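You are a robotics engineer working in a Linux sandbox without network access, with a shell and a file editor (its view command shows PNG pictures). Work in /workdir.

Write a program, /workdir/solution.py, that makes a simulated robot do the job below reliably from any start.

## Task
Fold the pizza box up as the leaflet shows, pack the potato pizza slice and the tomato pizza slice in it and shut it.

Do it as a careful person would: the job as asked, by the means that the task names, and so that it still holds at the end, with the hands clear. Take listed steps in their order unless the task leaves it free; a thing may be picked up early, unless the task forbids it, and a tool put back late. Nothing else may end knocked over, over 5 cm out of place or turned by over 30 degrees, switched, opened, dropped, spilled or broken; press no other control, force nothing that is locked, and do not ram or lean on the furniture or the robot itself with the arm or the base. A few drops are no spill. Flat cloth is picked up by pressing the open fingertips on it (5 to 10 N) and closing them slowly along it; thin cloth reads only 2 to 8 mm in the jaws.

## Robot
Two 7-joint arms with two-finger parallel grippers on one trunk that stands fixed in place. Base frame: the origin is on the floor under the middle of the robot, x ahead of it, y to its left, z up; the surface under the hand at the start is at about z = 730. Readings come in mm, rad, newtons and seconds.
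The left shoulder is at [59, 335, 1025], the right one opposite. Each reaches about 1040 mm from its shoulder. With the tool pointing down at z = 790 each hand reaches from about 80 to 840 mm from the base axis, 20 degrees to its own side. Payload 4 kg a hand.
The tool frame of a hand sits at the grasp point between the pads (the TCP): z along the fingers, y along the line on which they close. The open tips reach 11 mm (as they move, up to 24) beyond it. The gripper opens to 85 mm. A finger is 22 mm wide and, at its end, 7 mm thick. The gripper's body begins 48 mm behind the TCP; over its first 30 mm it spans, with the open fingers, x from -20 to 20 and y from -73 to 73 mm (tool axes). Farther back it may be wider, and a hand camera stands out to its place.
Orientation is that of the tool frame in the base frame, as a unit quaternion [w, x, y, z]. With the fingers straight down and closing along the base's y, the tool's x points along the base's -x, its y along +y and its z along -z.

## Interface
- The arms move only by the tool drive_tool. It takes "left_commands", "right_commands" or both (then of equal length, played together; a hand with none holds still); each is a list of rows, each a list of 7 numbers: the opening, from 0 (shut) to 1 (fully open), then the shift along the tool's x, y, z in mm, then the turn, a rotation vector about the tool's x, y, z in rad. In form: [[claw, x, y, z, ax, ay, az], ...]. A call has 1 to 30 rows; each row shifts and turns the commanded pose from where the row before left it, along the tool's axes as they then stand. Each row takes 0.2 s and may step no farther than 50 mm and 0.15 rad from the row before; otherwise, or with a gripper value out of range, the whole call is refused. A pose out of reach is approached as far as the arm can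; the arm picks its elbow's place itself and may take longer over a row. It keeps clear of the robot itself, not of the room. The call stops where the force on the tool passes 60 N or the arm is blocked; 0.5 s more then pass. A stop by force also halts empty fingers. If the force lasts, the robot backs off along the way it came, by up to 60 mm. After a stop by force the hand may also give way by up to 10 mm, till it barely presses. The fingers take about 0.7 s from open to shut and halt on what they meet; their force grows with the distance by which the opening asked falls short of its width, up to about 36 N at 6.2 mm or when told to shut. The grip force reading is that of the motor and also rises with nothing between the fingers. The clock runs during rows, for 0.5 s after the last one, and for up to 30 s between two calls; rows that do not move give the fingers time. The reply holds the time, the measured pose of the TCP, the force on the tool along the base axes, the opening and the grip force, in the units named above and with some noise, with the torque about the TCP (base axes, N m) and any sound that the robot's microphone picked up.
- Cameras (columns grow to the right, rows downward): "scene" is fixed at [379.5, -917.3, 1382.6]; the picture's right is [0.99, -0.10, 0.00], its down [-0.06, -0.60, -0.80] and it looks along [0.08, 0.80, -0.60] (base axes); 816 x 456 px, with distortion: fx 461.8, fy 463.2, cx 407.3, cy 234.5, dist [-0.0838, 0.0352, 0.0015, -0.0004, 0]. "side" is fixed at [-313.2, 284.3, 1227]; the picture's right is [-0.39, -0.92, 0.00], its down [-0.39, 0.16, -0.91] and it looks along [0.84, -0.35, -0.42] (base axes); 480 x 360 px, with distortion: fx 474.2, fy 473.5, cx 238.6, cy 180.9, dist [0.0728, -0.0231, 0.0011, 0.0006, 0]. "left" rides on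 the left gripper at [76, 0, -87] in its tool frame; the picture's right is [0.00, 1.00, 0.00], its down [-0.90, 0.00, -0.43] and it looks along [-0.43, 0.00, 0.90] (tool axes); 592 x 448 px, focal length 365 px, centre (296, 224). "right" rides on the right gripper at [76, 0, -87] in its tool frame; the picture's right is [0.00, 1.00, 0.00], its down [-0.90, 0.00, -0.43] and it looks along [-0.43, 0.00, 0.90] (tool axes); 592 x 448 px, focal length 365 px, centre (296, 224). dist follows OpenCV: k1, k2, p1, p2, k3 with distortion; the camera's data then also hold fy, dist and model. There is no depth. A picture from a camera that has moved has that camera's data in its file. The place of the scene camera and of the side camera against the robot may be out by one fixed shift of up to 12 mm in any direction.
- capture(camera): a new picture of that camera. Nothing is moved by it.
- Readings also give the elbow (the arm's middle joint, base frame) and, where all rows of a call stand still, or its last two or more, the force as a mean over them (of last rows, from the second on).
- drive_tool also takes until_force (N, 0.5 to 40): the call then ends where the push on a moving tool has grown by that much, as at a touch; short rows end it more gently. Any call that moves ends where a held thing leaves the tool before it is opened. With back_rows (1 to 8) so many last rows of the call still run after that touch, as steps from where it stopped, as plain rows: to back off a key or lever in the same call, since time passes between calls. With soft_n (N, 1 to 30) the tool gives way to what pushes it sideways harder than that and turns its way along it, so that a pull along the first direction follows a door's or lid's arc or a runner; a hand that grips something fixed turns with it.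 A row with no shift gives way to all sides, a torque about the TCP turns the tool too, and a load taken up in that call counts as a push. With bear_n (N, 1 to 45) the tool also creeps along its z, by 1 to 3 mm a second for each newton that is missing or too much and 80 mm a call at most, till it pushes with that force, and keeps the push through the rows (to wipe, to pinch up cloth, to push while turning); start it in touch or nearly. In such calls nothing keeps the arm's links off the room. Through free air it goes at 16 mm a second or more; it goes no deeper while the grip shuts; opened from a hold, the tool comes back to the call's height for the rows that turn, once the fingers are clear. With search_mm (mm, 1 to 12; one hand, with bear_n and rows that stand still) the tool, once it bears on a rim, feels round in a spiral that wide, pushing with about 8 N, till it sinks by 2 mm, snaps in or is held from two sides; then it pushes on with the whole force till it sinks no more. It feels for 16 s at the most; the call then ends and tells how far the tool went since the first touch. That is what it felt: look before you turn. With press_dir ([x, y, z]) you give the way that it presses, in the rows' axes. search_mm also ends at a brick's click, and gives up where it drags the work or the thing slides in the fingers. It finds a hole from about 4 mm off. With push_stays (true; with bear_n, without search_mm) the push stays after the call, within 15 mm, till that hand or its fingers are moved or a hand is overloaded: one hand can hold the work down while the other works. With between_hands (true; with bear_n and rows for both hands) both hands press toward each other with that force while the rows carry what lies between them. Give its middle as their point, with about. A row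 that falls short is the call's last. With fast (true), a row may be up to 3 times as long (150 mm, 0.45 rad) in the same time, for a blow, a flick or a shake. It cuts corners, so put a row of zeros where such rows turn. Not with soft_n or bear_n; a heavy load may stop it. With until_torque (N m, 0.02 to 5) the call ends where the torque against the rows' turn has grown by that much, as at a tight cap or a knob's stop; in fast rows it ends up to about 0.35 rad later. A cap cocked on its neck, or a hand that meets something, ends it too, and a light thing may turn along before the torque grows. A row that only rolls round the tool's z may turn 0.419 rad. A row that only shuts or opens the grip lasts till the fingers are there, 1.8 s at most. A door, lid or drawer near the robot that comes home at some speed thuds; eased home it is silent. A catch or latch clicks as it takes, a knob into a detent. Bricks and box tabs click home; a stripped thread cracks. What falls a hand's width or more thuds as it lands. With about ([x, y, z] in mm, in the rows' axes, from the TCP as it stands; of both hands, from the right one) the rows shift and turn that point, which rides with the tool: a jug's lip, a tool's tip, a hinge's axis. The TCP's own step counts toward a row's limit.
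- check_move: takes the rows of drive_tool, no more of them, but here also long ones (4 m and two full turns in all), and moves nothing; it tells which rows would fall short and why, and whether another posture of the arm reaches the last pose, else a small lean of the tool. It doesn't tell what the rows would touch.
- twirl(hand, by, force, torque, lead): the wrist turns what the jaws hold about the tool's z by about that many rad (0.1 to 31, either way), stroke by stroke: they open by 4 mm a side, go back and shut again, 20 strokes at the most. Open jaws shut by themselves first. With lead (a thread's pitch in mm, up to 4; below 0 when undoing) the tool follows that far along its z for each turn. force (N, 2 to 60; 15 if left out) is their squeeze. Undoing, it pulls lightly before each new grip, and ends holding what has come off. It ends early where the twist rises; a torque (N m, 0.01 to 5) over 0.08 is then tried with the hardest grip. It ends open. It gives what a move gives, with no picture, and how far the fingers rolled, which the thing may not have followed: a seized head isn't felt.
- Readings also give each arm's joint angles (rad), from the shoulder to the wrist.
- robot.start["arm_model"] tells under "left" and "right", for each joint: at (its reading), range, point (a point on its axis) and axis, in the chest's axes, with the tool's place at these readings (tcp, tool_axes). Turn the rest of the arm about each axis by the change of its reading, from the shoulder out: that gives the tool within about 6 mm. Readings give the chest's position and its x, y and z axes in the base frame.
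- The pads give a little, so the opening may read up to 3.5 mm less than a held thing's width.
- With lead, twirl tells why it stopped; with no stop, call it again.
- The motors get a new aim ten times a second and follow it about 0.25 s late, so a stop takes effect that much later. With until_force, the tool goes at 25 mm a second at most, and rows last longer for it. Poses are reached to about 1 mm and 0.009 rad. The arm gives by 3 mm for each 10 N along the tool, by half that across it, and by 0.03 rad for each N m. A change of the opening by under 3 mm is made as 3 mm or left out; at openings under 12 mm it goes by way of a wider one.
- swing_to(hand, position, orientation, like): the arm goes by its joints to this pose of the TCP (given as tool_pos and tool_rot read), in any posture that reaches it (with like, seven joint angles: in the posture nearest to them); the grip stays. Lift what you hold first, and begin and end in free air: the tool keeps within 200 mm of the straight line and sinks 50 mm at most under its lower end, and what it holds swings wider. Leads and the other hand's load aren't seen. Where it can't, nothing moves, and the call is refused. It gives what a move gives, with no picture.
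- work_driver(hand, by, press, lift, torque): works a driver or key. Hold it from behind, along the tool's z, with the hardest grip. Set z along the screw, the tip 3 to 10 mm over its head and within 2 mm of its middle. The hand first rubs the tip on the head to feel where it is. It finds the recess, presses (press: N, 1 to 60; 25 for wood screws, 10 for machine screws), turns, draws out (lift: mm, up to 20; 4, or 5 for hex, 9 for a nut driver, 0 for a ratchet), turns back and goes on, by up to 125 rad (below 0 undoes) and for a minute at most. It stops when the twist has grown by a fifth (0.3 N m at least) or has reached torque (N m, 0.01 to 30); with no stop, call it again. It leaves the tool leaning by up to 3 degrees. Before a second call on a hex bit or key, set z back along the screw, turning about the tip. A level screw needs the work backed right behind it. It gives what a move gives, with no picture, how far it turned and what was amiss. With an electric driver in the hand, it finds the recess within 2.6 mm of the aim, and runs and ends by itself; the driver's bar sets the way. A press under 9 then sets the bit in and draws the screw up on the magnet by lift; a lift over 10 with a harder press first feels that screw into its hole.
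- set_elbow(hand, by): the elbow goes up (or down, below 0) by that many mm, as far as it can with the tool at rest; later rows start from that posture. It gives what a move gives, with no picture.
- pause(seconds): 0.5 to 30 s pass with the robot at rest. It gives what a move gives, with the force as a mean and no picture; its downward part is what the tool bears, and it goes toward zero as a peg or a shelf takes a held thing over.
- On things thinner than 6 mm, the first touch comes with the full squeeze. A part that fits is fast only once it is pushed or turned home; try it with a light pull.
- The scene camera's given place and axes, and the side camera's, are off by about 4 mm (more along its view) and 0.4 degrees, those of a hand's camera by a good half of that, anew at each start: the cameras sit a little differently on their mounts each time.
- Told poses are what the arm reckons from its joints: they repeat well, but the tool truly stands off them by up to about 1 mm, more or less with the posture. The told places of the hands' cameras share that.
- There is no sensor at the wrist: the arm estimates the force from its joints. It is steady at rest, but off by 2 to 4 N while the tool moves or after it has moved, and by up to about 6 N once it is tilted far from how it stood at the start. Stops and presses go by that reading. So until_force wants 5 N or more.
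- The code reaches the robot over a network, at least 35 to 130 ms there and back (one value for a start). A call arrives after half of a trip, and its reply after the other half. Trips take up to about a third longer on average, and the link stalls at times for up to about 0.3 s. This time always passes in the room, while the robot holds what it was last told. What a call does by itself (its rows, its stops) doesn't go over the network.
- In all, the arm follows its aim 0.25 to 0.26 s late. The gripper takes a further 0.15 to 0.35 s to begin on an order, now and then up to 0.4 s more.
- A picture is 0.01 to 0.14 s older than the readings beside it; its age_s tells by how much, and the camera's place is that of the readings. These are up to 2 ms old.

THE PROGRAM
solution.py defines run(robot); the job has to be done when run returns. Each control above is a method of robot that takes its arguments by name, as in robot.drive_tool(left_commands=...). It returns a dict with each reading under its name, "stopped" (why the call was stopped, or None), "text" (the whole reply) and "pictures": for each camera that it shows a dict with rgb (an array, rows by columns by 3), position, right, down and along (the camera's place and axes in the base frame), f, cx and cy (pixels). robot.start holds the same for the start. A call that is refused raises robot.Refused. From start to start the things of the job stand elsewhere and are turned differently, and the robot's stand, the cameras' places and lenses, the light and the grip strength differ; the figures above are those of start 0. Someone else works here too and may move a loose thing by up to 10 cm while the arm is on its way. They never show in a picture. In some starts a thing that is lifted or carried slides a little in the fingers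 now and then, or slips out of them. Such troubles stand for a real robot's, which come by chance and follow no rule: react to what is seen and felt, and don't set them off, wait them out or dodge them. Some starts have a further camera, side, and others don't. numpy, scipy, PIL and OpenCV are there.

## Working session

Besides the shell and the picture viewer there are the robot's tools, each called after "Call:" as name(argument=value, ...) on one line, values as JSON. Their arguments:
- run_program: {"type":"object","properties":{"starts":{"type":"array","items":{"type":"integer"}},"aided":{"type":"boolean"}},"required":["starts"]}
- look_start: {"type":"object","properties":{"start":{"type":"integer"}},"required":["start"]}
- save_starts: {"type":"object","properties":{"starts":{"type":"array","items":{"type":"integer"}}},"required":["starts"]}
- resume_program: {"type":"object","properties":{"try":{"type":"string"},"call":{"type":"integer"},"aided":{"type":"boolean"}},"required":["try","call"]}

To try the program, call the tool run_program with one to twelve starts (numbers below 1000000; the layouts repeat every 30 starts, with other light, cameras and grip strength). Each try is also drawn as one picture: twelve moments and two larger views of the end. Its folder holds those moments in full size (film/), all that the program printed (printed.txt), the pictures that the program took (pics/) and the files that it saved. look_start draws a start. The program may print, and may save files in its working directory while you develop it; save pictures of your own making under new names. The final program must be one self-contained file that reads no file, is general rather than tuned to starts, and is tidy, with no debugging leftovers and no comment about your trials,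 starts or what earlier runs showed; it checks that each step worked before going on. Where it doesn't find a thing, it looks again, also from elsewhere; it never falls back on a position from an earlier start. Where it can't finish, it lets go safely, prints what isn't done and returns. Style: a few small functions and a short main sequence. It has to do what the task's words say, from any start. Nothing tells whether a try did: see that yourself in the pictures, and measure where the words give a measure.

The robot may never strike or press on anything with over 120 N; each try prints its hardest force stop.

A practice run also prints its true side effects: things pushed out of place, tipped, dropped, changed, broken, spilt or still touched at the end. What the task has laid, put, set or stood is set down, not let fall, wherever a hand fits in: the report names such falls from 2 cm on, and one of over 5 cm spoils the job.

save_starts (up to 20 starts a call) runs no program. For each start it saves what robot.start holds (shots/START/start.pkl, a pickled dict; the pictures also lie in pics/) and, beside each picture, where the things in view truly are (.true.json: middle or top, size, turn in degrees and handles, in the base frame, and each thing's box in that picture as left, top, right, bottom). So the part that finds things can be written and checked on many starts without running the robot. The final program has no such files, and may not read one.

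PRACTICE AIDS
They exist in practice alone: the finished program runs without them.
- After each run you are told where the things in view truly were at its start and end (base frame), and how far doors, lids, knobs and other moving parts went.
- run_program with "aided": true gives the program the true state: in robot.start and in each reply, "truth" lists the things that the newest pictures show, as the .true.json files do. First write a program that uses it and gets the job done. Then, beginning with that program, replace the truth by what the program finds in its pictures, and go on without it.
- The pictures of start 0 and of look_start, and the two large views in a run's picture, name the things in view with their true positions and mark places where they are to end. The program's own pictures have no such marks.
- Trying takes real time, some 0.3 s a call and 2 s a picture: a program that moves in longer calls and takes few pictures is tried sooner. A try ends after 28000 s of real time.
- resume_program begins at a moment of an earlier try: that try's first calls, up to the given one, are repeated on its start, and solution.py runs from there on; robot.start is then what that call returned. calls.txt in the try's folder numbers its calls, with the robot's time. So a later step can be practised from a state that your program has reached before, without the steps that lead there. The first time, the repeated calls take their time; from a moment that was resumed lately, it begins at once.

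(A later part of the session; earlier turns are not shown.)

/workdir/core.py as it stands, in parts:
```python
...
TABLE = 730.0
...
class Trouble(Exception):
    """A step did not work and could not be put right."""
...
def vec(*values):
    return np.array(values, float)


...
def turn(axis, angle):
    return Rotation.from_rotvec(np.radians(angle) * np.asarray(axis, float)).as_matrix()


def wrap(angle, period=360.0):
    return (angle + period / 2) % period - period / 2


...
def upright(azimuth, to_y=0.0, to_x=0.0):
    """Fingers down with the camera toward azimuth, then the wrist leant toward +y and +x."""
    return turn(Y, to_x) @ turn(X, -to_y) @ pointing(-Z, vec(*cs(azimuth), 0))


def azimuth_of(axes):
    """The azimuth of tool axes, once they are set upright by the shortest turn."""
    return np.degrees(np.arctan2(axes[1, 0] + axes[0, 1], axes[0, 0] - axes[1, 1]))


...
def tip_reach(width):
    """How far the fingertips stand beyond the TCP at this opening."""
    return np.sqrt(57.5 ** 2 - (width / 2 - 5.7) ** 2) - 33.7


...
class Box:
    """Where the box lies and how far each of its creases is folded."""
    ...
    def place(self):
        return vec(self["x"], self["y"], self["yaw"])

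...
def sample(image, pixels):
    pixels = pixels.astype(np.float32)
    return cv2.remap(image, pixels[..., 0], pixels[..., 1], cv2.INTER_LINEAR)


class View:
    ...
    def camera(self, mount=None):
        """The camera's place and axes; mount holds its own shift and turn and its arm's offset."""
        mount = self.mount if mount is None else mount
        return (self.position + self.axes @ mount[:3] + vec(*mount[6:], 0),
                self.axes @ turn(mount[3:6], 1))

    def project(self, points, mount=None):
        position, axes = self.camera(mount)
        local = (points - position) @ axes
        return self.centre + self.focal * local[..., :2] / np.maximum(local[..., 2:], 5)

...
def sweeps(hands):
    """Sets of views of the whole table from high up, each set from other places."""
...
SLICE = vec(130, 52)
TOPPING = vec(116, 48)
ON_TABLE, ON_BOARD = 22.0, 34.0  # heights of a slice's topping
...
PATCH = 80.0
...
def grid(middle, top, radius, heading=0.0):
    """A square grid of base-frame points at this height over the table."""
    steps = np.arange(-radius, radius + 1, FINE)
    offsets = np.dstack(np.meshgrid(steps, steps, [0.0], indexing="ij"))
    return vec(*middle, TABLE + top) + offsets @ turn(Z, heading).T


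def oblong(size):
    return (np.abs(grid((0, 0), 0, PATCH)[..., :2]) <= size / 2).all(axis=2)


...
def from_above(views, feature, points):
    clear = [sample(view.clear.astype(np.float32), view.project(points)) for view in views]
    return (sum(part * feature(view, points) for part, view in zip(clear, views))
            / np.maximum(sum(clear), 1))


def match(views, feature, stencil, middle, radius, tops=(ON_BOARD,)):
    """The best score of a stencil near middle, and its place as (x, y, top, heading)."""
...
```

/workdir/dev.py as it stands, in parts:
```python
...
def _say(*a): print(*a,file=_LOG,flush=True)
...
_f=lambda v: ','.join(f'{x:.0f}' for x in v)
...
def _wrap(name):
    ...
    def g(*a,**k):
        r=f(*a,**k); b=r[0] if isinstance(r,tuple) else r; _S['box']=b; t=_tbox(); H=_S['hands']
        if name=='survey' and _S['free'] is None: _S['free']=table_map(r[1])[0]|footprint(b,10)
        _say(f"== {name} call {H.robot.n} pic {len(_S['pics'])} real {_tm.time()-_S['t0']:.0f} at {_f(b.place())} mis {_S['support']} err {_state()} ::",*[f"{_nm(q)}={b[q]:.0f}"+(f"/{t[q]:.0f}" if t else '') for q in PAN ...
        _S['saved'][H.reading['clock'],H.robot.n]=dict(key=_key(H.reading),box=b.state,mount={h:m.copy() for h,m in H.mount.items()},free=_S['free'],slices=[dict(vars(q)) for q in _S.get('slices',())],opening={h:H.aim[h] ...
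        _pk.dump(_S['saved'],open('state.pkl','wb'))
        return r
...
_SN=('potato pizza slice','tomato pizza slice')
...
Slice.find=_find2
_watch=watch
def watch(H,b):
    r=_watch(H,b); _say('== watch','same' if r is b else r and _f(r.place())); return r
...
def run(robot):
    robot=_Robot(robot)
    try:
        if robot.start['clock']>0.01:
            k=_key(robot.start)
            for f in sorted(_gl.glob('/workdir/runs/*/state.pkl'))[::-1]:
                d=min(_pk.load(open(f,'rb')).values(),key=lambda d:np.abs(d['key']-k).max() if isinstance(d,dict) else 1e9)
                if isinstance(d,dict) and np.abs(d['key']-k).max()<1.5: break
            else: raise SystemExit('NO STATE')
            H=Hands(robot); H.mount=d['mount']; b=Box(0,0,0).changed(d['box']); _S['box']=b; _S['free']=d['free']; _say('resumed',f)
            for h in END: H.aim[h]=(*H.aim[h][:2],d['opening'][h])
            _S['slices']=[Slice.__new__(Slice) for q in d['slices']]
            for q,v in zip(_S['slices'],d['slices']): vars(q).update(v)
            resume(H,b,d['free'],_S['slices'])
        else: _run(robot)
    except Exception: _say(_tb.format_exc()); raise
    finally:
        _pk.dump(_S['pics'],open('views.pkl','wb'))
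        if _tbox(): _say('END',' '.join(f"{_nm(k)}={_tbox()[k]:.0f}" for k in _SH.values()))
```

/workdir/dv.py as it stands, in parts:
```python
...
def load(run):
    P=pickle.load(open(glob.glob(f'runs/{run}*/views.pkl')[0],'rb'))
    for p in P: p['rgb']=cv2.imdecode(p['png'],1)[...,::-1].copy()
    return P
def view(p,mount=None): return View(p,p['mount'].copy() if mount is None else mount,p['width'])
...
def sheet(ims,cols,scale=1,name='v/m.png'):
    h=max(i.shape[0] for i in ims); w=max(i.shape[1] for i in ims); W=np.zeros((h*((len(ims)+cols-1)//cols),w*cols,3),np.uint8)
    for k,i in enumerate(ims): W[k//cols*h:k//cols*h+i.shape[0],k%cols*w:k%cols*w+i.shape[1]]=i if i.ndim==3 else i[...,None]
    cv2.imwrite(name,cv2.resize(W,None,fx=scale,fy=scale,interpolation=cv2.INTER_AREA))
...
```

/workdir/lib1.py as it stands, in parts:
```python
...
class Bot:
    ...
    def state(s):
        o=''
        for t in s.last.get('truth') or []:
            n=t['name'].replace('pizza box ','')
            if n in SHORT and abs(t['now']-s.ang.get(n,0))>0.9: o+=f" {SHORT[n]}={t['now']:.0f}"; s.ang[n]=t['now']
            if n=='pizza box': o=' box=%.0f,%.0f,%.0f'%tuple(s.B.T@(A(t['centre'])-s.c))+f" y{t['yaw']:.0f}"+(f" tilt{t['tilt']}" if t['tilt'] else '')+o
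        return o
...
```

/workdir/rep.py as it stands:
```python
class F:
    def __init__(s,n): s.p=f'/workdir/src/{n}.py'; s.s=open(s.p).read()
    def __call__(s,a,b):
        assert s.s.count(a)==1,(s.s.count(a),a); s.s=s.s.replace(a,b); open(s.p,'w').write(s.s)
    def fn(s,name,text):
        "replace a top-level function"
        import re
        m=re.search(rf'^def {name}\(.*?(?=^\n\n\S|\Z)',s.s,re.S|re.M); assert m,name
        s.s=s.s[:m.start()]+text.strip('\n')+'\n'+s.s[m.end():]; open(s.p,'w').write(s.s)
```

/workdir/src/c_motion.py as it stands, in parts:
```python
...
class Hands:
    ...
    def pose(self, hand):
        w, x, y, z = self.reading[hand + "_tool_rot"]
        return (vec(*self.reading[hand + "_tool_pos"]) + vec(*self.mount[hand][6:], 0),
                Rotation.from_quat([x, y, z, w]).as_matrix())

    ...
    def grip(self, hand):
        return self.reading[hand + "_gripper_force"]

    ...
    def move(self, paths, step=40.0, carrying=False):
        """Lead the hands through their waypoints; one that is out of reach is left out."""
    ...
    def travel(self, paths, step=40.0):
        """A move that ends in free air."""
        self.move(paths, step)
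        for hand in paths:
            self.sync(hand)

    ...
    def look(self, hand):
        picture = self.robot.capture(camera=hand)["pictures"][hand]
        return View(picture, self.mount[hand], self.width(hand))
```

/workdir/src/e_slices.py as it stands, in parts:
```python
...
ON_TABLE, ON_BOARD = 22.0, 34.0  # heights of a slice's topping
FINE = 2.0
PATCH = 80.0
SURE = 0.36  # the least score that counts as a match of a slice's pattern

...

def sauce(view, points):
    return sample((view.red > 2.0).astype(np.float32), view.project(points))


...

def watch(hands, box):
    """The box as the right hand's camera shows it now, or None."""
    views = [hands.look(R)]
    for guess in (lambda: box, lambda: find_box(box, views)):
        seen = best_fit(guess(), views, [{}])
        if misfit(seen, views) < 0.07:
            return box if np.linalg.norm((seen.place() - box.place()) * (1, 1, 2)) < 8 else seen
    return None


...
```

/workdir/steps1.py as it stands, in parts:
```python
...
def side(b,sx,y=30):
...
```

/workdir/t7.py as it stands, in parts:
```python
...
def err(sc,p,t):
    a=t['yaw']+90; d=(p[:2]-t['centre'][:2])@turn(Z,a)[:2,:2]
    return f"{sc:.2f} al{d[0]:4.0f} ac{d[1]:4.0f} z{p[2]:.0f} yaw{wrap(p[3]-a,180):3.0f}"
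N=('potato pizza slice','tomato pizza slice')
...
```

```bash
cd /workdir && python3 - <<'P'
from rep import F
b=F('b_vision')
b('across < 1.2 * opening - 10','across < 1.4 * opening - 10')
e=F('e_slices')
e('''class Slice:
''','''def pattern_at(view, place):
    """The stencil of a slice that the view shows at this place."""
    pattern = from_above([view], detail, grid(place[:2], place[2], PATCH, place[3]))
    pattern = (pattern - pattern[oblong(SLICE).any(axis=1)].mean(axis=0)) * oblong(SLICE - 2)
    return pattern / (np.sum(pattern ** 2) + 1)


class Slice:
''')
e('''        pattern = from_above([view], detail, grid(self.place[:2], ON_BOARD, PATCH, self.place[3]))
        pattern = (pattern - pattern[oblong(SLICE).any(axis=1)].mean(axis=0)) * oblong(SLICE - 2)
        self.pattern = pattern / (np.sum(pattern ** 2) + 1)
''','''        self.pattern = pattern_at(view, self.place)
''')
P
./build >/dev/null; cat > t12.py <<'P'
from dv import *
import re,os
from multiprocessing import Pool
SN=('potato pizza slice','tomato pizza slice')
def tip(p): return p['tool'][0]+tip_reach(46)*p['tool'][1][:,2]
def one(d):
    P=load(d[5:]); out=d[5:]
    for m in re.finditer(r'## (\w+)( True| False)? pic (\d+) .* rel (\S+)',open(d+'/log.txt').read()):
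        p=P[int(m.group(3))]; t=tip(p); v=view(p)
        if m.group(1)=='lifted':
            pat=pattern_at(v,vec(*t[:2],t[2]-TABLE+13,azimuth_of(p['tool'][1]))); z0=int(m.group(4).split(',')[2]); out+=' |'; continue
        s,pl=match([v],detail,pat,t[:2],90,t[2]-TABLE+13+np.arange(-10,3,2.0))
        out+=f" {m.group(1)[0]}{s:.2f}({pl[2]-(t[2]-TABLE+13):.0f}/{int(m.group(4).split(',')[2])-z0})"
    return out
with Pool(4) as pool: print(*pool.map(one,sorted(glob.glob('runs/065*'))),sep='\n')
P
nproc; time python3 t12.py
```

```text
2
065_start62 | a0.68(0/0) b0.86(0/1) | a0.74(0/-1) b0.86(0/-1) | a0.65(0/0) b0.84(0/1) e0.23(-6/-53) | a0.72(0/0) b0.87(0/1) e0.24(-8/-53)
065_start65 | a0.77(0/1) b0.89(0/0) | a0.74(0/0) b0.85(0/0) e0.29(-8/-46) |
065_start71 | a0.74(0/1) b0.88(0/1) | a0.84(0/0) b0.88(0/-1) | a0.73(0/1) b0.88(0/1) e0.28(-2/-59) | a0.81(2/0) b0.89(0/0) e0.22(-8/-55)
065_start75 | a0.54(2/0) b0.84(0/1) | a0.76(-2/-1) b0.89(0/-1) | a0.60(0/-1) b0.84(0/-1) e0.30(-2/-54) | a0.77(0/0) b0.84(0/0) e0.27(2/-54)
065_start76 | a0.68(0/0) b0.87(0/0) | a0.74(-2/-3) b0.85(-4/-3) | | a0.82(0/1) b0.88(0/1) e0.24(-2/-51)
065_start77 | a0.76(0/0) b0.84(0/0) | a0.81(0/0) b0.87(0/0) | a0.78(0/1) b0.84(0/0) e0.25(2/-59) | a0.80(0/-1) b0.83(0/-1) e0.23(-6/-54)
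065_start78 | a0.64(0/1) b0.88(0/0) | a0.82(0/1) b0.87(0/1) | a0.61(-2/0) b0.87(0/-1) e0.26(-10/-54) | a0.80(0/0) b0.88(0/1) e0.22(-4/-55)
065_start79 | a0.80(0/0) b0.87(0/0) | a0.79(0/-1) b0.89(0/-1) | a0.79(0/1) b0.86(0/0) e0.25(-2/-59) | a0.84(-2/0) b0.89(0/0) e0.30(2/-54)
real	0m47.002s
user	1m31.815s
sys	0m0.366s
```

```bash
cd /workdir && cat > t13.py <<'P'
from dv import *
import re,os
from multiprocessing import Pool
SN={'pot':'potato pizza slice','tom':'tomato pizza slice'}
def one(d):
    P=load(d[5:]); out=d[5:]
    S=list(pickle.load(open(d+'/state.pkl','rb')).values())[-1]['slices']
    for m in re.finditer(r'== find pic (\d+) call \d+ (\S+) (\w+) at (\S+)',open(d+'/log.txt').read()):
        p=P[int(m.group(1))-1]; v=view(p); t=p['truth'].get(SN[m.group(3)]); q=S[m.group(3)=='tom']
        if not t or t['tilt']>5 or p['by'] not in('pick','from_near'): continue
        c=vec(*t['centre'][:2])
        r=[match([v],detail,q['pattern'],c,90,(top,)) for top in (16,22,28,34,40,46)]
        k=1+2*int(np.argmax([r[1][0],r[3][0],r[5][0]]))
        out+=f"\n  {m.group(3)} {p['by'][:4]} true {t['foot_top_z'][1]-730:.0f}: "+' '.join(f"{s:.2f}" for s,_ in r)+f" -> {r[k][1][2]:.0f} d{np.linalg.norm(r[k][1][:2]-c):.0f}"
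    return out
with Pool(2) as pool: print(*pool.map(one,[f'runs/064_start{s}' for s in (60,67,73,74,70)]),sep='\n')
P
time python3 t13.py
```

```text
064_start60
  pot from true 36: 0.34 0.47 0.58 0.68 0.68 0.54 -> 34 d4
  pot pick true 36: 0.21 0.24 0.35 0.50 0.43 0.24 -> 34 d4
  pot from true 27: 0.46 0.54 0.55 0.46 0.32 0.20 -> 22 d4
  tom from true 36: 0.42 0.40 0.40 0.46 0.45 0.38 -> 34 d2
  tom pick true 36: 0.38 0.43 0.53 0.61 0.48 0.44 -> 34 d2
  tom from true 27: 0.66 0.68 0.66 0.57 0.50 0.45 -> 22 d0
064_start67
  pot from true 36: 0.50 0.57 0.61 0.58 0.46 0.36 -> 34 d3
  pot pick true 36: 0.32 0.45 0.54 0.54 0.33 0.27 -> 34 d3
  pot from true 27: 0.63 0.63 0.58 0.47 0.33 0.24 -> 22 d4
  tom from true 36: 0.56 0.57 0.58 0.60 0.56 0.48 -> 34 d0
  tom pick true 36: 0.43 0.53 0.63 0.74 0.65 0.43 -> 34 d0
  tom from true 27: 0.63 0.67 0.70 0.65 0.56 0.44 -> 22 d2
064_start73
  pot from true 36: 0.41 0.52 0.63 0.66 0.60 0.45 -> 34 d0
  pot pick true 36: 0.27 0.38 0.55 0.57 0.33 0.25 -> 34 d2
  pot from true 27: 0.63 0.69 0.65 0.47 0.29 0.24 -> 22 d0
  tom from true 36: 0.35 0.34 0.34 0.39 0.40 0.39 -> 34 d3
  tom pick true 36: 0.38 0.45 0.56 0.65 0.58 0.41 -> 34 d3
  tom from true 27: 0.67 0.72 0.72 0.64 0.52 0.43 -> 22 d2
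064_start74
  pot from true 36: 0.44 0.54 0.56 0.57 0.54 0.37 -> 34 d4
  pot pick true 36: 0.25 0.38 0.50 0.51 0.39 0.25 -> 34 d4
  pot from true 27: 0.50 0.52 0.52 0.44 0.34 0.27 -> 22 d4
  tom from true 36: 0.57 0.64 0.69 0.70 0.67 0.58 -> 34 d0
  tom pick true 36: 0.40 0.48 0.58 0.66 0.57 0.43 -> 34 d0
  tom from true 27: 0.64 0.65 0.66 0.62 0.54 0.45 -> 22 d2
064_start70
  pot from true 36: 0.41 0.58 0.72 0.78 0.69 0.52 -> 34 d3
  pot pick true 36: 0.22 0.36 0.60 0.62 0.35 0.22 -> 34 d3
  pot from true 27: 0.59 0.63 0.58 0.45 0.28 0.22 -> 22 d2
  tom from true 36: 0.36 0.36 0.43 0.48 0.43 0.37 -> 34 d2
  tom pick true 36: 0.37 0.42 0.49 0.54 0.41 0.37 -> 34 d2
  tom from true 27: 0.64 0.67 0.64 0.55 0.49 0.45 -> 22 d2
real	0m25.885s
user	0m42.368s
sys	0m0.390s
```

```bash
cd /workdir && cat > t14.py <<'P'
from dv import *
import re
SN={'pot':'potato pizza slice','tom':'tomato pizza slice'}
ims=[]
for s in (73,70,60,74):
    d=f'runs/064_start{s}'; P=load(d[5:]); S=list(pickle.load(open(d+'/state.pkl','rb')).values())[-1]['slices']
    g=lambda a: cv2.resize(np.dstack([np.clip(128+a/np.abs(a).max()*127,0,255).astype(np.uint8)]*3),None,fx=2,fy=2)
    ims.append(g(S[1]['pattern']))
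    for m in re.finditer(r'== find pic (\d+) call \d+ (\S+) tom at (\S+)',open(d+'/log.txt').read()):
        p=P[int(m.group(1))-1]; v=view(p); pl=vec(*map(float,m.group(3).split(',')))
        sc,pl=match([v],detail,S[1]['pattern'],pl[:2],90,(pl[2],))
        G=grid(pl[:2],pl[2],PATCH,pl[3]); px=v.project(G).astype(np.float32)
        ims+= [cv2.resize(cv2.remap(p['rgb'][...,::-1],px[...,0],px[...,1],1),None,fx=2,fy=2), g(pattern_at(v,pl))]
        cv2.putText(ims[-1],f'{sc:.2f}',(2,14),0,.5,(0,0,255),1)
sheet(ims,7,1.2)
P
python3 t14.py
```

```text
(no output)
```

View /workdir/v/m.png

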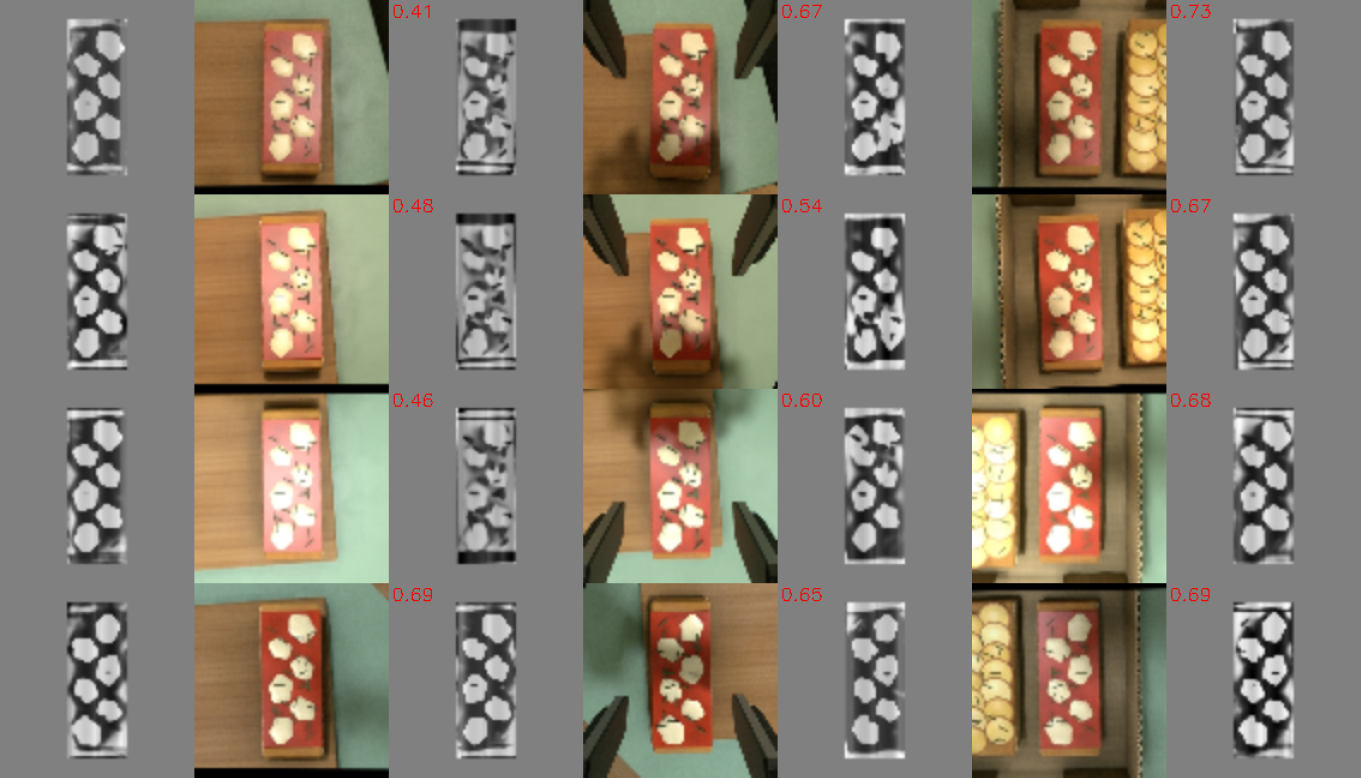

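```bash
cd /workdir && cat > t15.py <<'P'
from dv import *
import re,core
from multiprocessing import Pool
SN=('potato pizza slice','tomato pizza slice')
def setsh(v,p,w):
    rgb=cv2.GaussianBlur(p['rgb'].astype(np.float32),(0,0),0.8)+1
    v.shade=np.log(w*rgb[...,1]+(1-w)*rgb[...,2]+10); return v
def one(d):
    P=load(d[5:]); res=[]
    mount={p['hand']:p['mount'] for p in P[8:10]}; mount.setdefault('right',P[1]['mount'])
    V=[view(p,mount[p['hand']].copy()) for p in P[:8]]
    T=P[8]['truth']; sl=[]
    for k,col in enumerate((potato,sauce)):
        c=T[SN[k]]['centre'][:2]; inside, band = oblong(TOPPING), oblong(TOPPING + 20) & ~oblong(TOPPING); st=inside / inside.sum() - band / band.sum()
        (s,pl),i=max(((match([v],col,st,c,90),i) for i,v in enumerate(V)),key=lambda f:f[0][0]); sl.append((pl,i))
    finds=[(int(m.group(1))-1,int(m.group(2)=='tom')) for m in re.finditer(r'== find pic (\d+) call \d+ \S+ (\w+) at',open(d+'/log.txt').read())][:6]
    for w in (0,0.5,1):
        pats=[pattern_at(setsh(V[i],P[i],w),pl) for pl,i in sl]
        for i,k in finds:
            p=P[i]; t=p['truth'].get(SN[k])
            if not t or t['tilt']>5 or p['by'] not in('pick','from_near'): continue
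            v=setsh(view(p),p,w); top=34 if t['foot_top_z'][1]>761 else 22
            res.append((w,k,match([v],detail,pats[k],t['centre'][:2],50+32,(top,))[0],match([v],detail,pats[1-k],t['centre'][:2],50+32,(top,))[0]))
    return res
ds=[f'runs/064_start{s}' for s in (60,61,63,64,67,68,70,72,73,74)]+[f'runs/065_start{s}' for s in (62,71,75,77,78,79)]
with Pool(2) as pool: R_=np.array(sum(pool.map(one,ds),[]))
for k in (0,1):
    for w in (0,0.5,1):
        r=R_[(R_[:,0]==w)&(R_[:,1]==k)]; print(SN[k],w,'true',np.round(np.sort(r[:,2])[:5],2).tolist(),'median %.2f'%np.median(r[:,2]),'other pattern',np.round(np.sort(r[:,3])[-3:],2).tolist())
P
time python3 t15.py
```

```text
potato pizza slice 0 true [0.5, 0.51, 0.52, 0.52, 0.52] median 0.63 other pattern [0.36, 0.38, 0.38]
potato pizza slice 0.5 true [0.54, 0.58, 0.59, 0.59, 0.59] median 0.71 other pattern [0.37, 0.4, 0.4]
potato pizza slice 1 true [0.55, 0.57, 0.6, 0.61, 0.62] median 0.75 other pattern [0.37, 0.4, 0.41]
tomato pizza slice 0 true [0.38, 0.44, 0.46, 0.48, 0.49] median 0.66 other pattern [0.51, 0.54, 0.55]
tomato pizza slice 0.5 true [0.44, 0.49, 0.5, 0.54, 0.56] median 0.72 other pattern [0.54, 0.59, 0.6]
tomato pizza slice 1 true [0.47, 0.58, 0.6, 0.6, 0.63] median 0.75 other pattern [0.59, 0.6, 0.63]
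real	1m16.760s
user	2m30.774s
sys	0m0.438s
```

```bash
cd /workdir && cat > t16.py <<'P'
from dv import *
import re,core,os
from multiprocessing import Pool
SN=('potato pizza slice','tomato pizza slice')
def green(v): v.shade=np.log(v.green+10); return v
def mk(sig,sc):
    def f(view, points):
        scale = view.focal / max(view.camera()[0][2] - points[0, 0, 2], 50)
        shade = sample(cv2.GaussianBlur(view.shade, (0, 0), scale*sig), view.project(points))
        return np.tanh((shade - cv2.GaussianBlur(shade, (0, 0), 2.5)) / sc)
    return f
VAR=[(1,.06),(1,.02),(1.6,.02),(2,.01)]
def one(d):
    P=load(d[5:]); res=[]
    mount={p['hand']:p['mount'] for p in P[8:10]}; mount.setdefault('right',P[1]['mount'])
    V=[green(view(p,mount[p['hand']].copy())) for p in P[:8]]
    T=P[8]['truth']; sl=[]
    for k,col in enumerate((potato,sauce)):
        c=T[SN[k]]['centre'][:2]; inside, band = oblong(TOPPING), oblong(TOPPING + 20) & ~oblong(TOPPING); st=inside / inside.sum() - band / band.sum()
        (s,pl),i=max(((match([v],col,st,c,90),i) for i,v in enumerate(V)),key=lambda f:f[0][0]); sl.append((pl,i))
    finds=[(int(m.group(1))-1,int(m.group(2)=='tom')) for m in re.finditer(r'== find pic (\d+) call \d+ \S+ (\w+) at',open(d+'/log.txt').read())][:6]
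    for w,var in enumerate(VAR):
        f=core.detail=mk(*var)
        pats=[pattern_at(V[i],pl) for pl,i in sl]; pats=[q/np.sqrt((q**2).sum()*oblong(SLICE-2).sum()) for q in pats]
        for i,k in finds:
            p=P[i]; t=p['truth'].get(SN[k])
            if not t or t['tilt']>5 or p['by'] not in('pick','from_near'): continue
            v=green(view(p)); top=34 if t['foot_top_z'][1]>761 else 22
            res.append((w,k,match([v],f,pats[k],t['centre'][:2],50+32,(top,))[0],match([v],f,pats[1-k],t['centre'][:2],50+32,(top,))[0]))
    return res
ds=[f'runs/064_start{s}' for s in (60,61,63,64,67,68,70,72,73,74)]+[f'runs/065_start{s}' for s in (62,71,75,77,78,79)]
with Pool(2) as pool: R_=np.array(sum(pool.map(one,ds),[]))
for k in (0,1):
    for w,var in enumerate(VAR):
        r=R_[(R_[:,0]==w)&(R_[:,1]==k)]; print(SN[k],var,'true',np.round(np.sort(r[:,2])[:5],2).tolist(),'median %.2f'%np.median(r[:,2]),'other pattern',np.round(np.sort(r[:,3])[-3:],2).tolist())
P
time python3 t16.py
```

```text
potato pizza slice (1, 0.06) true [0.35, 0.36, 0.38, 0.39, 0.39] median 0.49 other pattern [0.31, 0.33, 0.34]
potato pizza slice (1, 0.02) true [0.39, 0.4, 0.41, 0.41, 0.42] median 0.51 other pattern [0.32, 0.33, 0.34]
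potato pizza slice (1.6, 0.02) true [0.36, 0.36, 0.37, 0.39, 0.39] median 0.49 other pattern [0.35, 0.35, 0.35]
potato pizza slice (2, 0.01) true [0.31, 0.32, 0.35, 0.35, 0.35] median 0.46 other pattern [0.37, 0.38, 0.39]
tomato pizza slice (1, 0.06) true [0.4, 0.5, 0.52, 0.53, 0.54] median 0.65 other pattern [0.4, 0.4, 0.41]
tomato pizza slice (1, 0.02) true [0.44, 0.51, 0.53, 0.55, 0.59] median 0.67 other pattern [0.4, 0.42, 0.43]
tomato pizza slice (1.6, 0.02) true [0.46, 0.52, 0.54, 0.56, 0.58] median 0.66 other pattern [0.4, 0.43, 0.44]
tomato pizza slice (2, 0.01) true [0.48, 0.53, 0.53, 0.57, 0.59] median 0.65 other pattern [0.39, 0.42, 0.43]
real	1m47.877s
user	3m20.815s
sys	0m0.678s
```

```bash
cd /workdir && cat > t17.py <<'P'
from dv import *
import re,core,os
from multiprocessing import Pool
SN=('potato pizza slice','tomato pizza slice')
def one(d):
    P=load(d[5:]); res=[]
    for p in P[8:]:
        if p['by'] not in('pick','from_near'): continue
        v=view(p)
        for k in (0,1):
            t=p['truth'].get(SN[k])
            if not t or t['tilt']>5: continue
            G=grid(t['centre'][:2],t['foot_top_z'][1]-733,PATCH,t['yaw']+90); px=v.project(G)
            m=oblong(TOPPING-8); 
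            if sample(v.clear.astype(np.float32),px)[m].mean()<0.9: continue
            band=oblong(SLICE+40)&~oblong(SLICE+12)
            row=[k]
            for img in (v.red>2,(v.red>1.2)&(v.blue>0),(v.red>1.2)&(v.blue>0.1),(v.red>1.0)&(v.blue>0.05)):
                s=sample(img.astype(np.float32),px); s=cv2.morphologyEx(s,cv2.MORPH_OPEN,np.ones((2,2))); row+=[s[m].mean(),cv2.dilate(s,np.ones((11,11)))[m].mean(),s[band].mean()]
            res.append(row)
    return res
ds=[f'runs/064_start{s}' for s in (60,61,63,64,67,68,70,72,73,74)]+[f'runs/065_start{s}' for s in (62,71,75,77,78,79)]
with Pool(2) as pool: R_=np.array(sum(pool.map(one,ds),[]))
np.set_printoptions(precision=2)
for k in (0,1):
    r=R_[R_[:,0]==k][:,1:]; print(SN[k],len(r)); print(np.percentile(r,[0,5,50,95,100],axis=0))
P
time python3 t17.py
```

```text
potato pizza slice 78
[[0.   0.   0.   0.   0.   0.   0.   0.   0.   0.   0.   0.  ]
 [0.   0.   0.   0.   0.   0.   0.   0.   0.   0.   0.   0.  ]
 [0.   0.   0.   0.   0.   0.   0.   0.   0.   0.   0.   0.  ]
 [0.   0.   0.   0.   0.   0.   0.   0.   0.   0.   0.   0.  ]
 [0.   0.03 0.06 0.   0.   0.02 0.   0.   0.   0.   0.   0.01]]
tomato pizza slice 77
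[[0.01 0.12 0.   0.   0.   0.   0.   0.   0.   0.   0.   0.  ]
 [0.11 0.44 0.   0.   0.   0.   0.   0.   0.   0.   0.   0.  ]
 [0.47 1.   0.   0.14 0.47 0.   0.   0.01 0.   0.07 0.29 0.  ]
 [0.52 1.   0.   0.49 1.   0.   0.22 0.77 0.   0.42 0.99 0.  ]
 [0.54 1.   0.   0.52 1.   0.   0.32 0.96 0.   0.49 1.   0.  ]]
real	0m5.203s
user	0m9.589s
sys	0m0.318s
```

```bash
cd /workdir && sed -i 's/for img in (v.red>2,.*/for img in (v.red>1.3,v.red>1.5,v.red>1.7):/' t17.py && python3 t17.py && sed 's/s=sample(img.astype.*/s=sample(v.red,px)[m]; row+=[np.percentile(s,q) for q in (50,70,85)]; break/' t17.py > t18.py && python3 t18.py
```

```text
potato pizza slice 78
[[0.   0.16 0.03 0.   0.02 0.   0.   0.   0.  ]
 [0.02 0.44 0.07 0.   0.07 0.   0.   0.   0.  ]
 [0.04 0.6  0.3  0.01 0.29 0.03 0.   0.04 0.  ]
 [0.07 0.75 0.42 0.04 0.5  0.17 0.02 0.23 0.05]
 [0.08 0.8  0.44 0.04 0.61 0.21 0.03 0.26 0.08]]
tomato pizza slice 77
[[0.27 0.77 0.05 0.16 0.49 0.   0.12 0.32 0.  ]
 [0.48 1.   0.11 0.35 0.93 0.   0.22 0.7  0.  ]
 [0.57 1.   0.31 0.55 1.   0.04 0.52 1.   0.  ]
 [0.59 1.   0.42 0.57 1.   0.2  0.56 1.   0.06]
 [0.61 1.   0.56 0.59 1.   0.26 0.57 1.   0.08]]
potato pizza slice 78
[[0.43 0.57 0.68]
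 [0.54 0.66 0.92]
 [0.92 1.03 1.16]
 [1.   1.09 1.31]
 [1.01 1.14 1.37]]
tomato pizza slice 77
[[0.84 1.19 1.45]
 [1.3  1.64 1.95]
 [1.91 2.54 2.97]
 [2.47 3.73 3.88]
 [2.6  3.75 3.92]]
```

```bash
cd /workdir && python3 - <<'P'
from rep import F
b=F('b_vision')
b('''        slope = np.hypot(*np.gradient(np.log(rgb[..., 1])))
        self.green, self.shade = rgb[..., 1], np.log(rgb[..., 2] + 10)
''','''        self.green = rgb[..., 1]
        slope = np.hypot(*np.gradient(np.log(self.green)))
''')
P
python3 - <<'P'
s=open('/workdir/src/e_slices.py').read()
a=s.index('def sauce('); 
new='''def sauce(view, points, least=2.0):
    return sample((view.red > least).astype(np.float32), view.project(points))


def potato(view, points):
    """One for pale yellow, minus one for the darker board round it."""
    dim = view.green < 0.65 * cv2.dilate(view.green, np.ones((25, 25)))
    pale = (view.red > 0.3) & (view.red < 1.3) & (view.blue < 0) & ~dim
    board = (view.red > 1.3) | (dim & (view.red > 0.3))
    return sample(pale - board.astype(np.float32), view.project(points))


def detail(view, points):
    """The fine pattern of light and dark, whatever the lighting."""
    scale = view.focal / max(view.camera()[0][2] - points[0, 0, 2], 50)
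    shade = sample(cv2.GaussianBlur(np.log(view.green + 10), (0, 0), scale), view.project(points))
    return np.tanh((shade - cv2.GaussianBlur(shade, (0, 0), 2.5)) / 0.06)


def from_above(views, feature, points):
    clear = [sample(view.clear.astype(np.float32), view.project(points)) for view in views]
    return (sum(part * feature(view, points) for part, view in zip(clear, views))
            / np.maximum(sum(clear), 1))


def match(views, stencils, middle, radius, tops=(ON_BOARD,)):
    """The best score near middle of a stencil for each feature, and its (x, y, top, heading)."""
    best = (-np.inf, None)
    for top in tops:
        points = grid(middle, top, radius)
        images = [from_above(views, feature, points) for feature in stencils]
        for heading in range(0, 360, 3):
            spin = cv2.getRotationMatrix2D((PATCH / FINE,) * 2, heading, 1)
            score = sum(cv2.filter2D(image, -1, cv2.warpAffine(stencil, spin, stencil.shape),
                                     borderType=cv2.BORDER_CONSTANT)
                        for image, stencil in zip(images, stencils.values()))
            cell = np.unravel_index(score.argmax(), score.shape)
            if score[cell] > best[0]:
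                best = (score[cell], vec(*points[cell][:2], top, heading))
    return best


def pattern_at(view, place):
    """The stencil for the detail of the slice that a view shows at this place."""
    pattern = from_above([view], detail, grid(place[:2], place[2], PATCH, place[3]))
    pattern = (pattern - pattern[oblong(SLICE).any(axis=1)].mean(axis=0)) * oblong(SLICE - 2)
    return pattern / (np.sum(pattern ** 2) + 1)


class Slice:
    """A slice, found on the board by its colour and known by its pattern from then on.

    redness tells how much a reddish top speaks for or against this slice.
    """

    def __init__(self, views, colour, redness, middle, radius):
        inside, band = oblong(TOPPING), oblong(TOPPING + 20) & ~oblong(TOPPING)
        outline = {colour: inside / inside.sum() - band / band.sum()}
        middle = match(views, outline, middle, radius)[1][:2]
        (self.score, self.place), view = max(
            ((match([view], outline, middle, 90), view) for view in views), key=lambda found: found[0][0])
        self.stencils = {detail: pattern_at(view, self.place),
                         partial(sauce, least=1.5): redness * inside / inside.sum()}
        self.in_hand, self.slid = None, 0.0

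    def find(self, views, radius, tops=np.arange(ON_TABLE, 80, 12)):
        score, place = match(views, self.stencils, self.place[:2], radius, tops)
        if score > SURE:
            self.place = place
        return score > SURE

    def corners(self, box):
        """The corners of its top in the box frame."""
        origin, frame = box.frame()
        outline = np.array([(*(SLICE / 2 * (a, b)), 0) for a in (1, -1) for b in (1, -1)])
        return (outline @ turn(Z, self.place[3]).T + self.place[:3] + TABLE * Z - origin) @ frame


def find_slices(hands, views):
    """The potato slice and the tomato slice, which lie side by side on their board."""
    for views in chain([views], sweeps(hands)):
        red = Slice(views, sauce, 0.3, (500, 0), 600)
        yellow = Slice(views, potato, -1.5, red.place[:2], 160)
        if red.score > 0.3 and yellow.score > 0.8:
            return yellow, red
    raise Trouble("the slices are nowhere to be seen")


# ---------------------------------------------------------------- packing

ROOMY = 68.0  # an opening that clears a slice
SNUG = 46.0  # an opening that holds a slice and leaves no dent
BITE = 15.0  # how far the fingertips reach down a slice's sides
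CARRY = 74.0


def over(point, azimuth, up, width):
    """The left hand's fingertips over a point, the wrist leant a little to the camera's side."""
    return Box(*point[:2], azimuth).at((0, 0, up), upright(0, 0, 10), width)


def facing(heading):
    """The azimuth along a slice that keeps the left wrist well inside its range."""
    return 300 + (heading - 300) % 180


def held_place(hands):
    """The place (x, y, top, heading) of a slice that the left hand holds as it took it."""
    position, axes = hands.pose(L)
    return vec(*(position + tip_reach(SNUG) * axes[:, 2] + (BITE - TABLE) * Z), azimuth_of(axes))


def holding(hands, piece):
    """Whether the slice is seen or felt between the fingers; notes how far it has slid down."""
    held = held_place(hands)
    score, place = match([hands.look(L)], piece.in_hand, held[:2], 90, held[2] - np.arange(0, 13, 2))
    if score > SURE:
        piece.slid = held[2] - place[2]
    return score > SURE or hands.grip(L) > 1.3


def locate(hands, piece):
    """Look for a slice from above where it was last known to be, else all over the table."""
    def from_near(up):
        hands.travel({L: [over(piece.place, facing(piece.place[3]), up, ROOMY)]})
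        return piece.find([hands.look(L)], 240)

    if not (from_near(190) or from_near(140)
            or any(piece.find(views, 600, (ON_TABLE, ON_BOARD)) and (from_near(230) or from_near(160))
                   for views in sweeps(hands))):
        raise Trouble("a slice is nowhere to be seen")


def pick(hands, piece):
    """Close in on a slice, see that it is still there, and lift it; whether it is held."""
    expected, azimuth = piece.place, facing(piece.place[3])
    hands.travel({L: [over(expected, azimuth, up, ROOMY) for up in (130, expected[2] + 26)]})
    if not piece.find([hands.look(L)], 110) or np.linalg.norm((piece.place - expected)[:2]) > 20:
        return False
    piece.place[3] = azimuth + wrap(piece.place[3] - azimuth, 180)
    top, at = piece.place[2], partial(over, piece.place, piece.place[3])
    hands.move({L: [at(top + 12, ROOMY), at(top - BITE, ROOMY)]}, 12)
    for width in SNUG + 7, SNUG + 3.5, SNUG:
        hands.move({L: [at(top - BITE, width)] * 5})
    piece.in_hand, piece.slid = {detail: pattern_at(hands.look(L), held_place(hands))}, 0.0
    hands.travel({L: [at(up, SNUG) for up in (top, max(CARRY, top + 10))]}, 15)
    return holding(hands, piece)


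def set_down(hands, piece):
    """Lower the held slice to its place, let go of it and lift the hand."""
    top, at = piece.place[2], partial(over, piece.place, piece.place[3])
    for up in (top + 8, top - BITE + 1):
        if not holding(hands, piece):
            break
        with suppress(Blocked):
            hands.move({L: [at(up + piece.slid, SNUG)]}, 8, carrying=True)
    position, axes, _ = hands.aim[L]
    hands.travel({L: [(position, axes, 57)] * 3 + [at(CARRY, 57), at(130, 57)]}, 20)
'''
z=s.index('\n\ndef watch(')
s=s[:a]+new+s[z:]
s=s.replace('SURE = 0.36','SURE = 0.42')
open('/workdir/src/e_slices.py','w').write(s)
P
sed -n '/^def watch/,$p' src/e_slices.py
```

```text
def watch(hands, box):
    """The box as the right hand's camera shows it now, or None."""
    views = [hands.look(R)]
    for guess in (lambda: box, lambda: find_box(box, views)):
        seen = best_fit(guess(), views, [{}])
        if misfit(seen, views) < 0.07:
            return box if np.linalg.norm((seen.place() - box.place()) * (1, 1, 2)) < 8 else seen
    return None


def carry(hands, box, piece, side):
    """Bring the held slice to its half of the box, following the box if it has been moved."""
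    for _ in range(3):
        slot, azimuth = placed_points(box.place()[None], [(35 * side, 3)])[0, 0], box["yaw"] + 270
        hands.travel({L: [over(slot, azimuth, CARRY, SNUG)]}, 25)
        seen = watch(hands, box)
        if seen is box:
            piece.place = vec(*slot, CARD + ON_TABLE, azimuth)
            return
        box = seen or box


def lies_in(box, piece, side):
    """Whether a slice lies flat in its half of the box, clear of where the lid's edges go."""
    corners = piece.corners(box) * (side, 1, 1)
    return np.all(corners > (-4, -78, 0)) and np.all(corners < (78, 88, 32))


def pack(hands, box, piece, side):
    for _ in range(6):
        locate(hands, piece)
        if lies_in(box, piece, side):
            return box
        try:
            if pick(hands, piece):
                carry(hands, box, piece, side)
        except Blocked:
            back_off(hands)
        if holding(hands, piece):
            set_down(hands, piece)
        box = inspect(hands, box)
    raise Trouble("a slice does not stay in the box")
```

```bash
cd /workdir && python3 - <<'P'
from rep import F
e=F('e_slices')
e.fn('set_down','''
def set_down(hands, piece):
    """Lower the held slice to its place, let go of it and lift the hand."""
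    top, at = piece.place[2], partial(over, piece.place, piece.place[3])
    hands.travel({L: [at(max(CARRY, top + 10), SNUG)]}, 25)
    for up in [top + 8] + [top - BITE + 1] * 4:
        with suppress(Blocked):
            hands.move({L: [at(up + piece.slid, SNUG)]}, 8, carrying=True)
            if up < top:
                break
        if not holding(hands, piece):
            break
    position, axes, _ = hands.aim[L]
    hands.travel({L: [(position, axes, 57)] * 3 + [at(CARRY, 57), at(130, 57)]}, 20)
''')
e('''        if holding(hands, piece):
            set_down(hands, piece)
        box = inspect''','''        if piece.in_hand and holding(hands, piece):
            set_down(hands, piece)
        piece.in_hand = None
        box = inspect''')
s=open('dev.py').read()
s=s.replace('''_watch=watch
''','''_holding=holding
def holding(H,q):
    r=_holding(H,q); t=_T.get(_SN[_S['slices'].index(q)]); hp=held_place(H)
    _say(f"== hold {r} {_S['score']:.2f} g{H.grip(L):.1f} slid {q.slid:.0f} rel",t and _f((vec(*t['centre'])-hp[:3]-(0,0,720))@turn(Z,hp[3]))+f" t{t['tilt']}"); return r
_watch=watch
''').replace("slices=[dict(vars(q)) for q in _S.get('slices',())]","slices=[dict(score=q.score,place=q.place.copy(),st=list(q.stencils.values())) for q in _S.get('slices',())]").replace("for q,v in zip(_S['slices'],d['slices']): vars(q).update(v)","for q,v in zip(_S['slices'],d['slices']): vars(q).update(v,in_hand=None,slid=0,stencils={detail:v['st'][0],partial(sauce,least=1.5):v['st'][1]})")
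open('dev.py','w').write(s)
s=open('sm').read()
s=s.replace("    elif l.startswith('== watch')","    elif l.startswith('== hold'): out.append('h'+l.split()[3]+('' if 'True' in l else ':LOST')+(':slid'+l.split()[6] if l.split()[6] not in('0','2','-0') else ''))\n    elif l.startswith('== watch')")
open('sm','w').write(s)
P
./build
```

```text
1307 core.py
```

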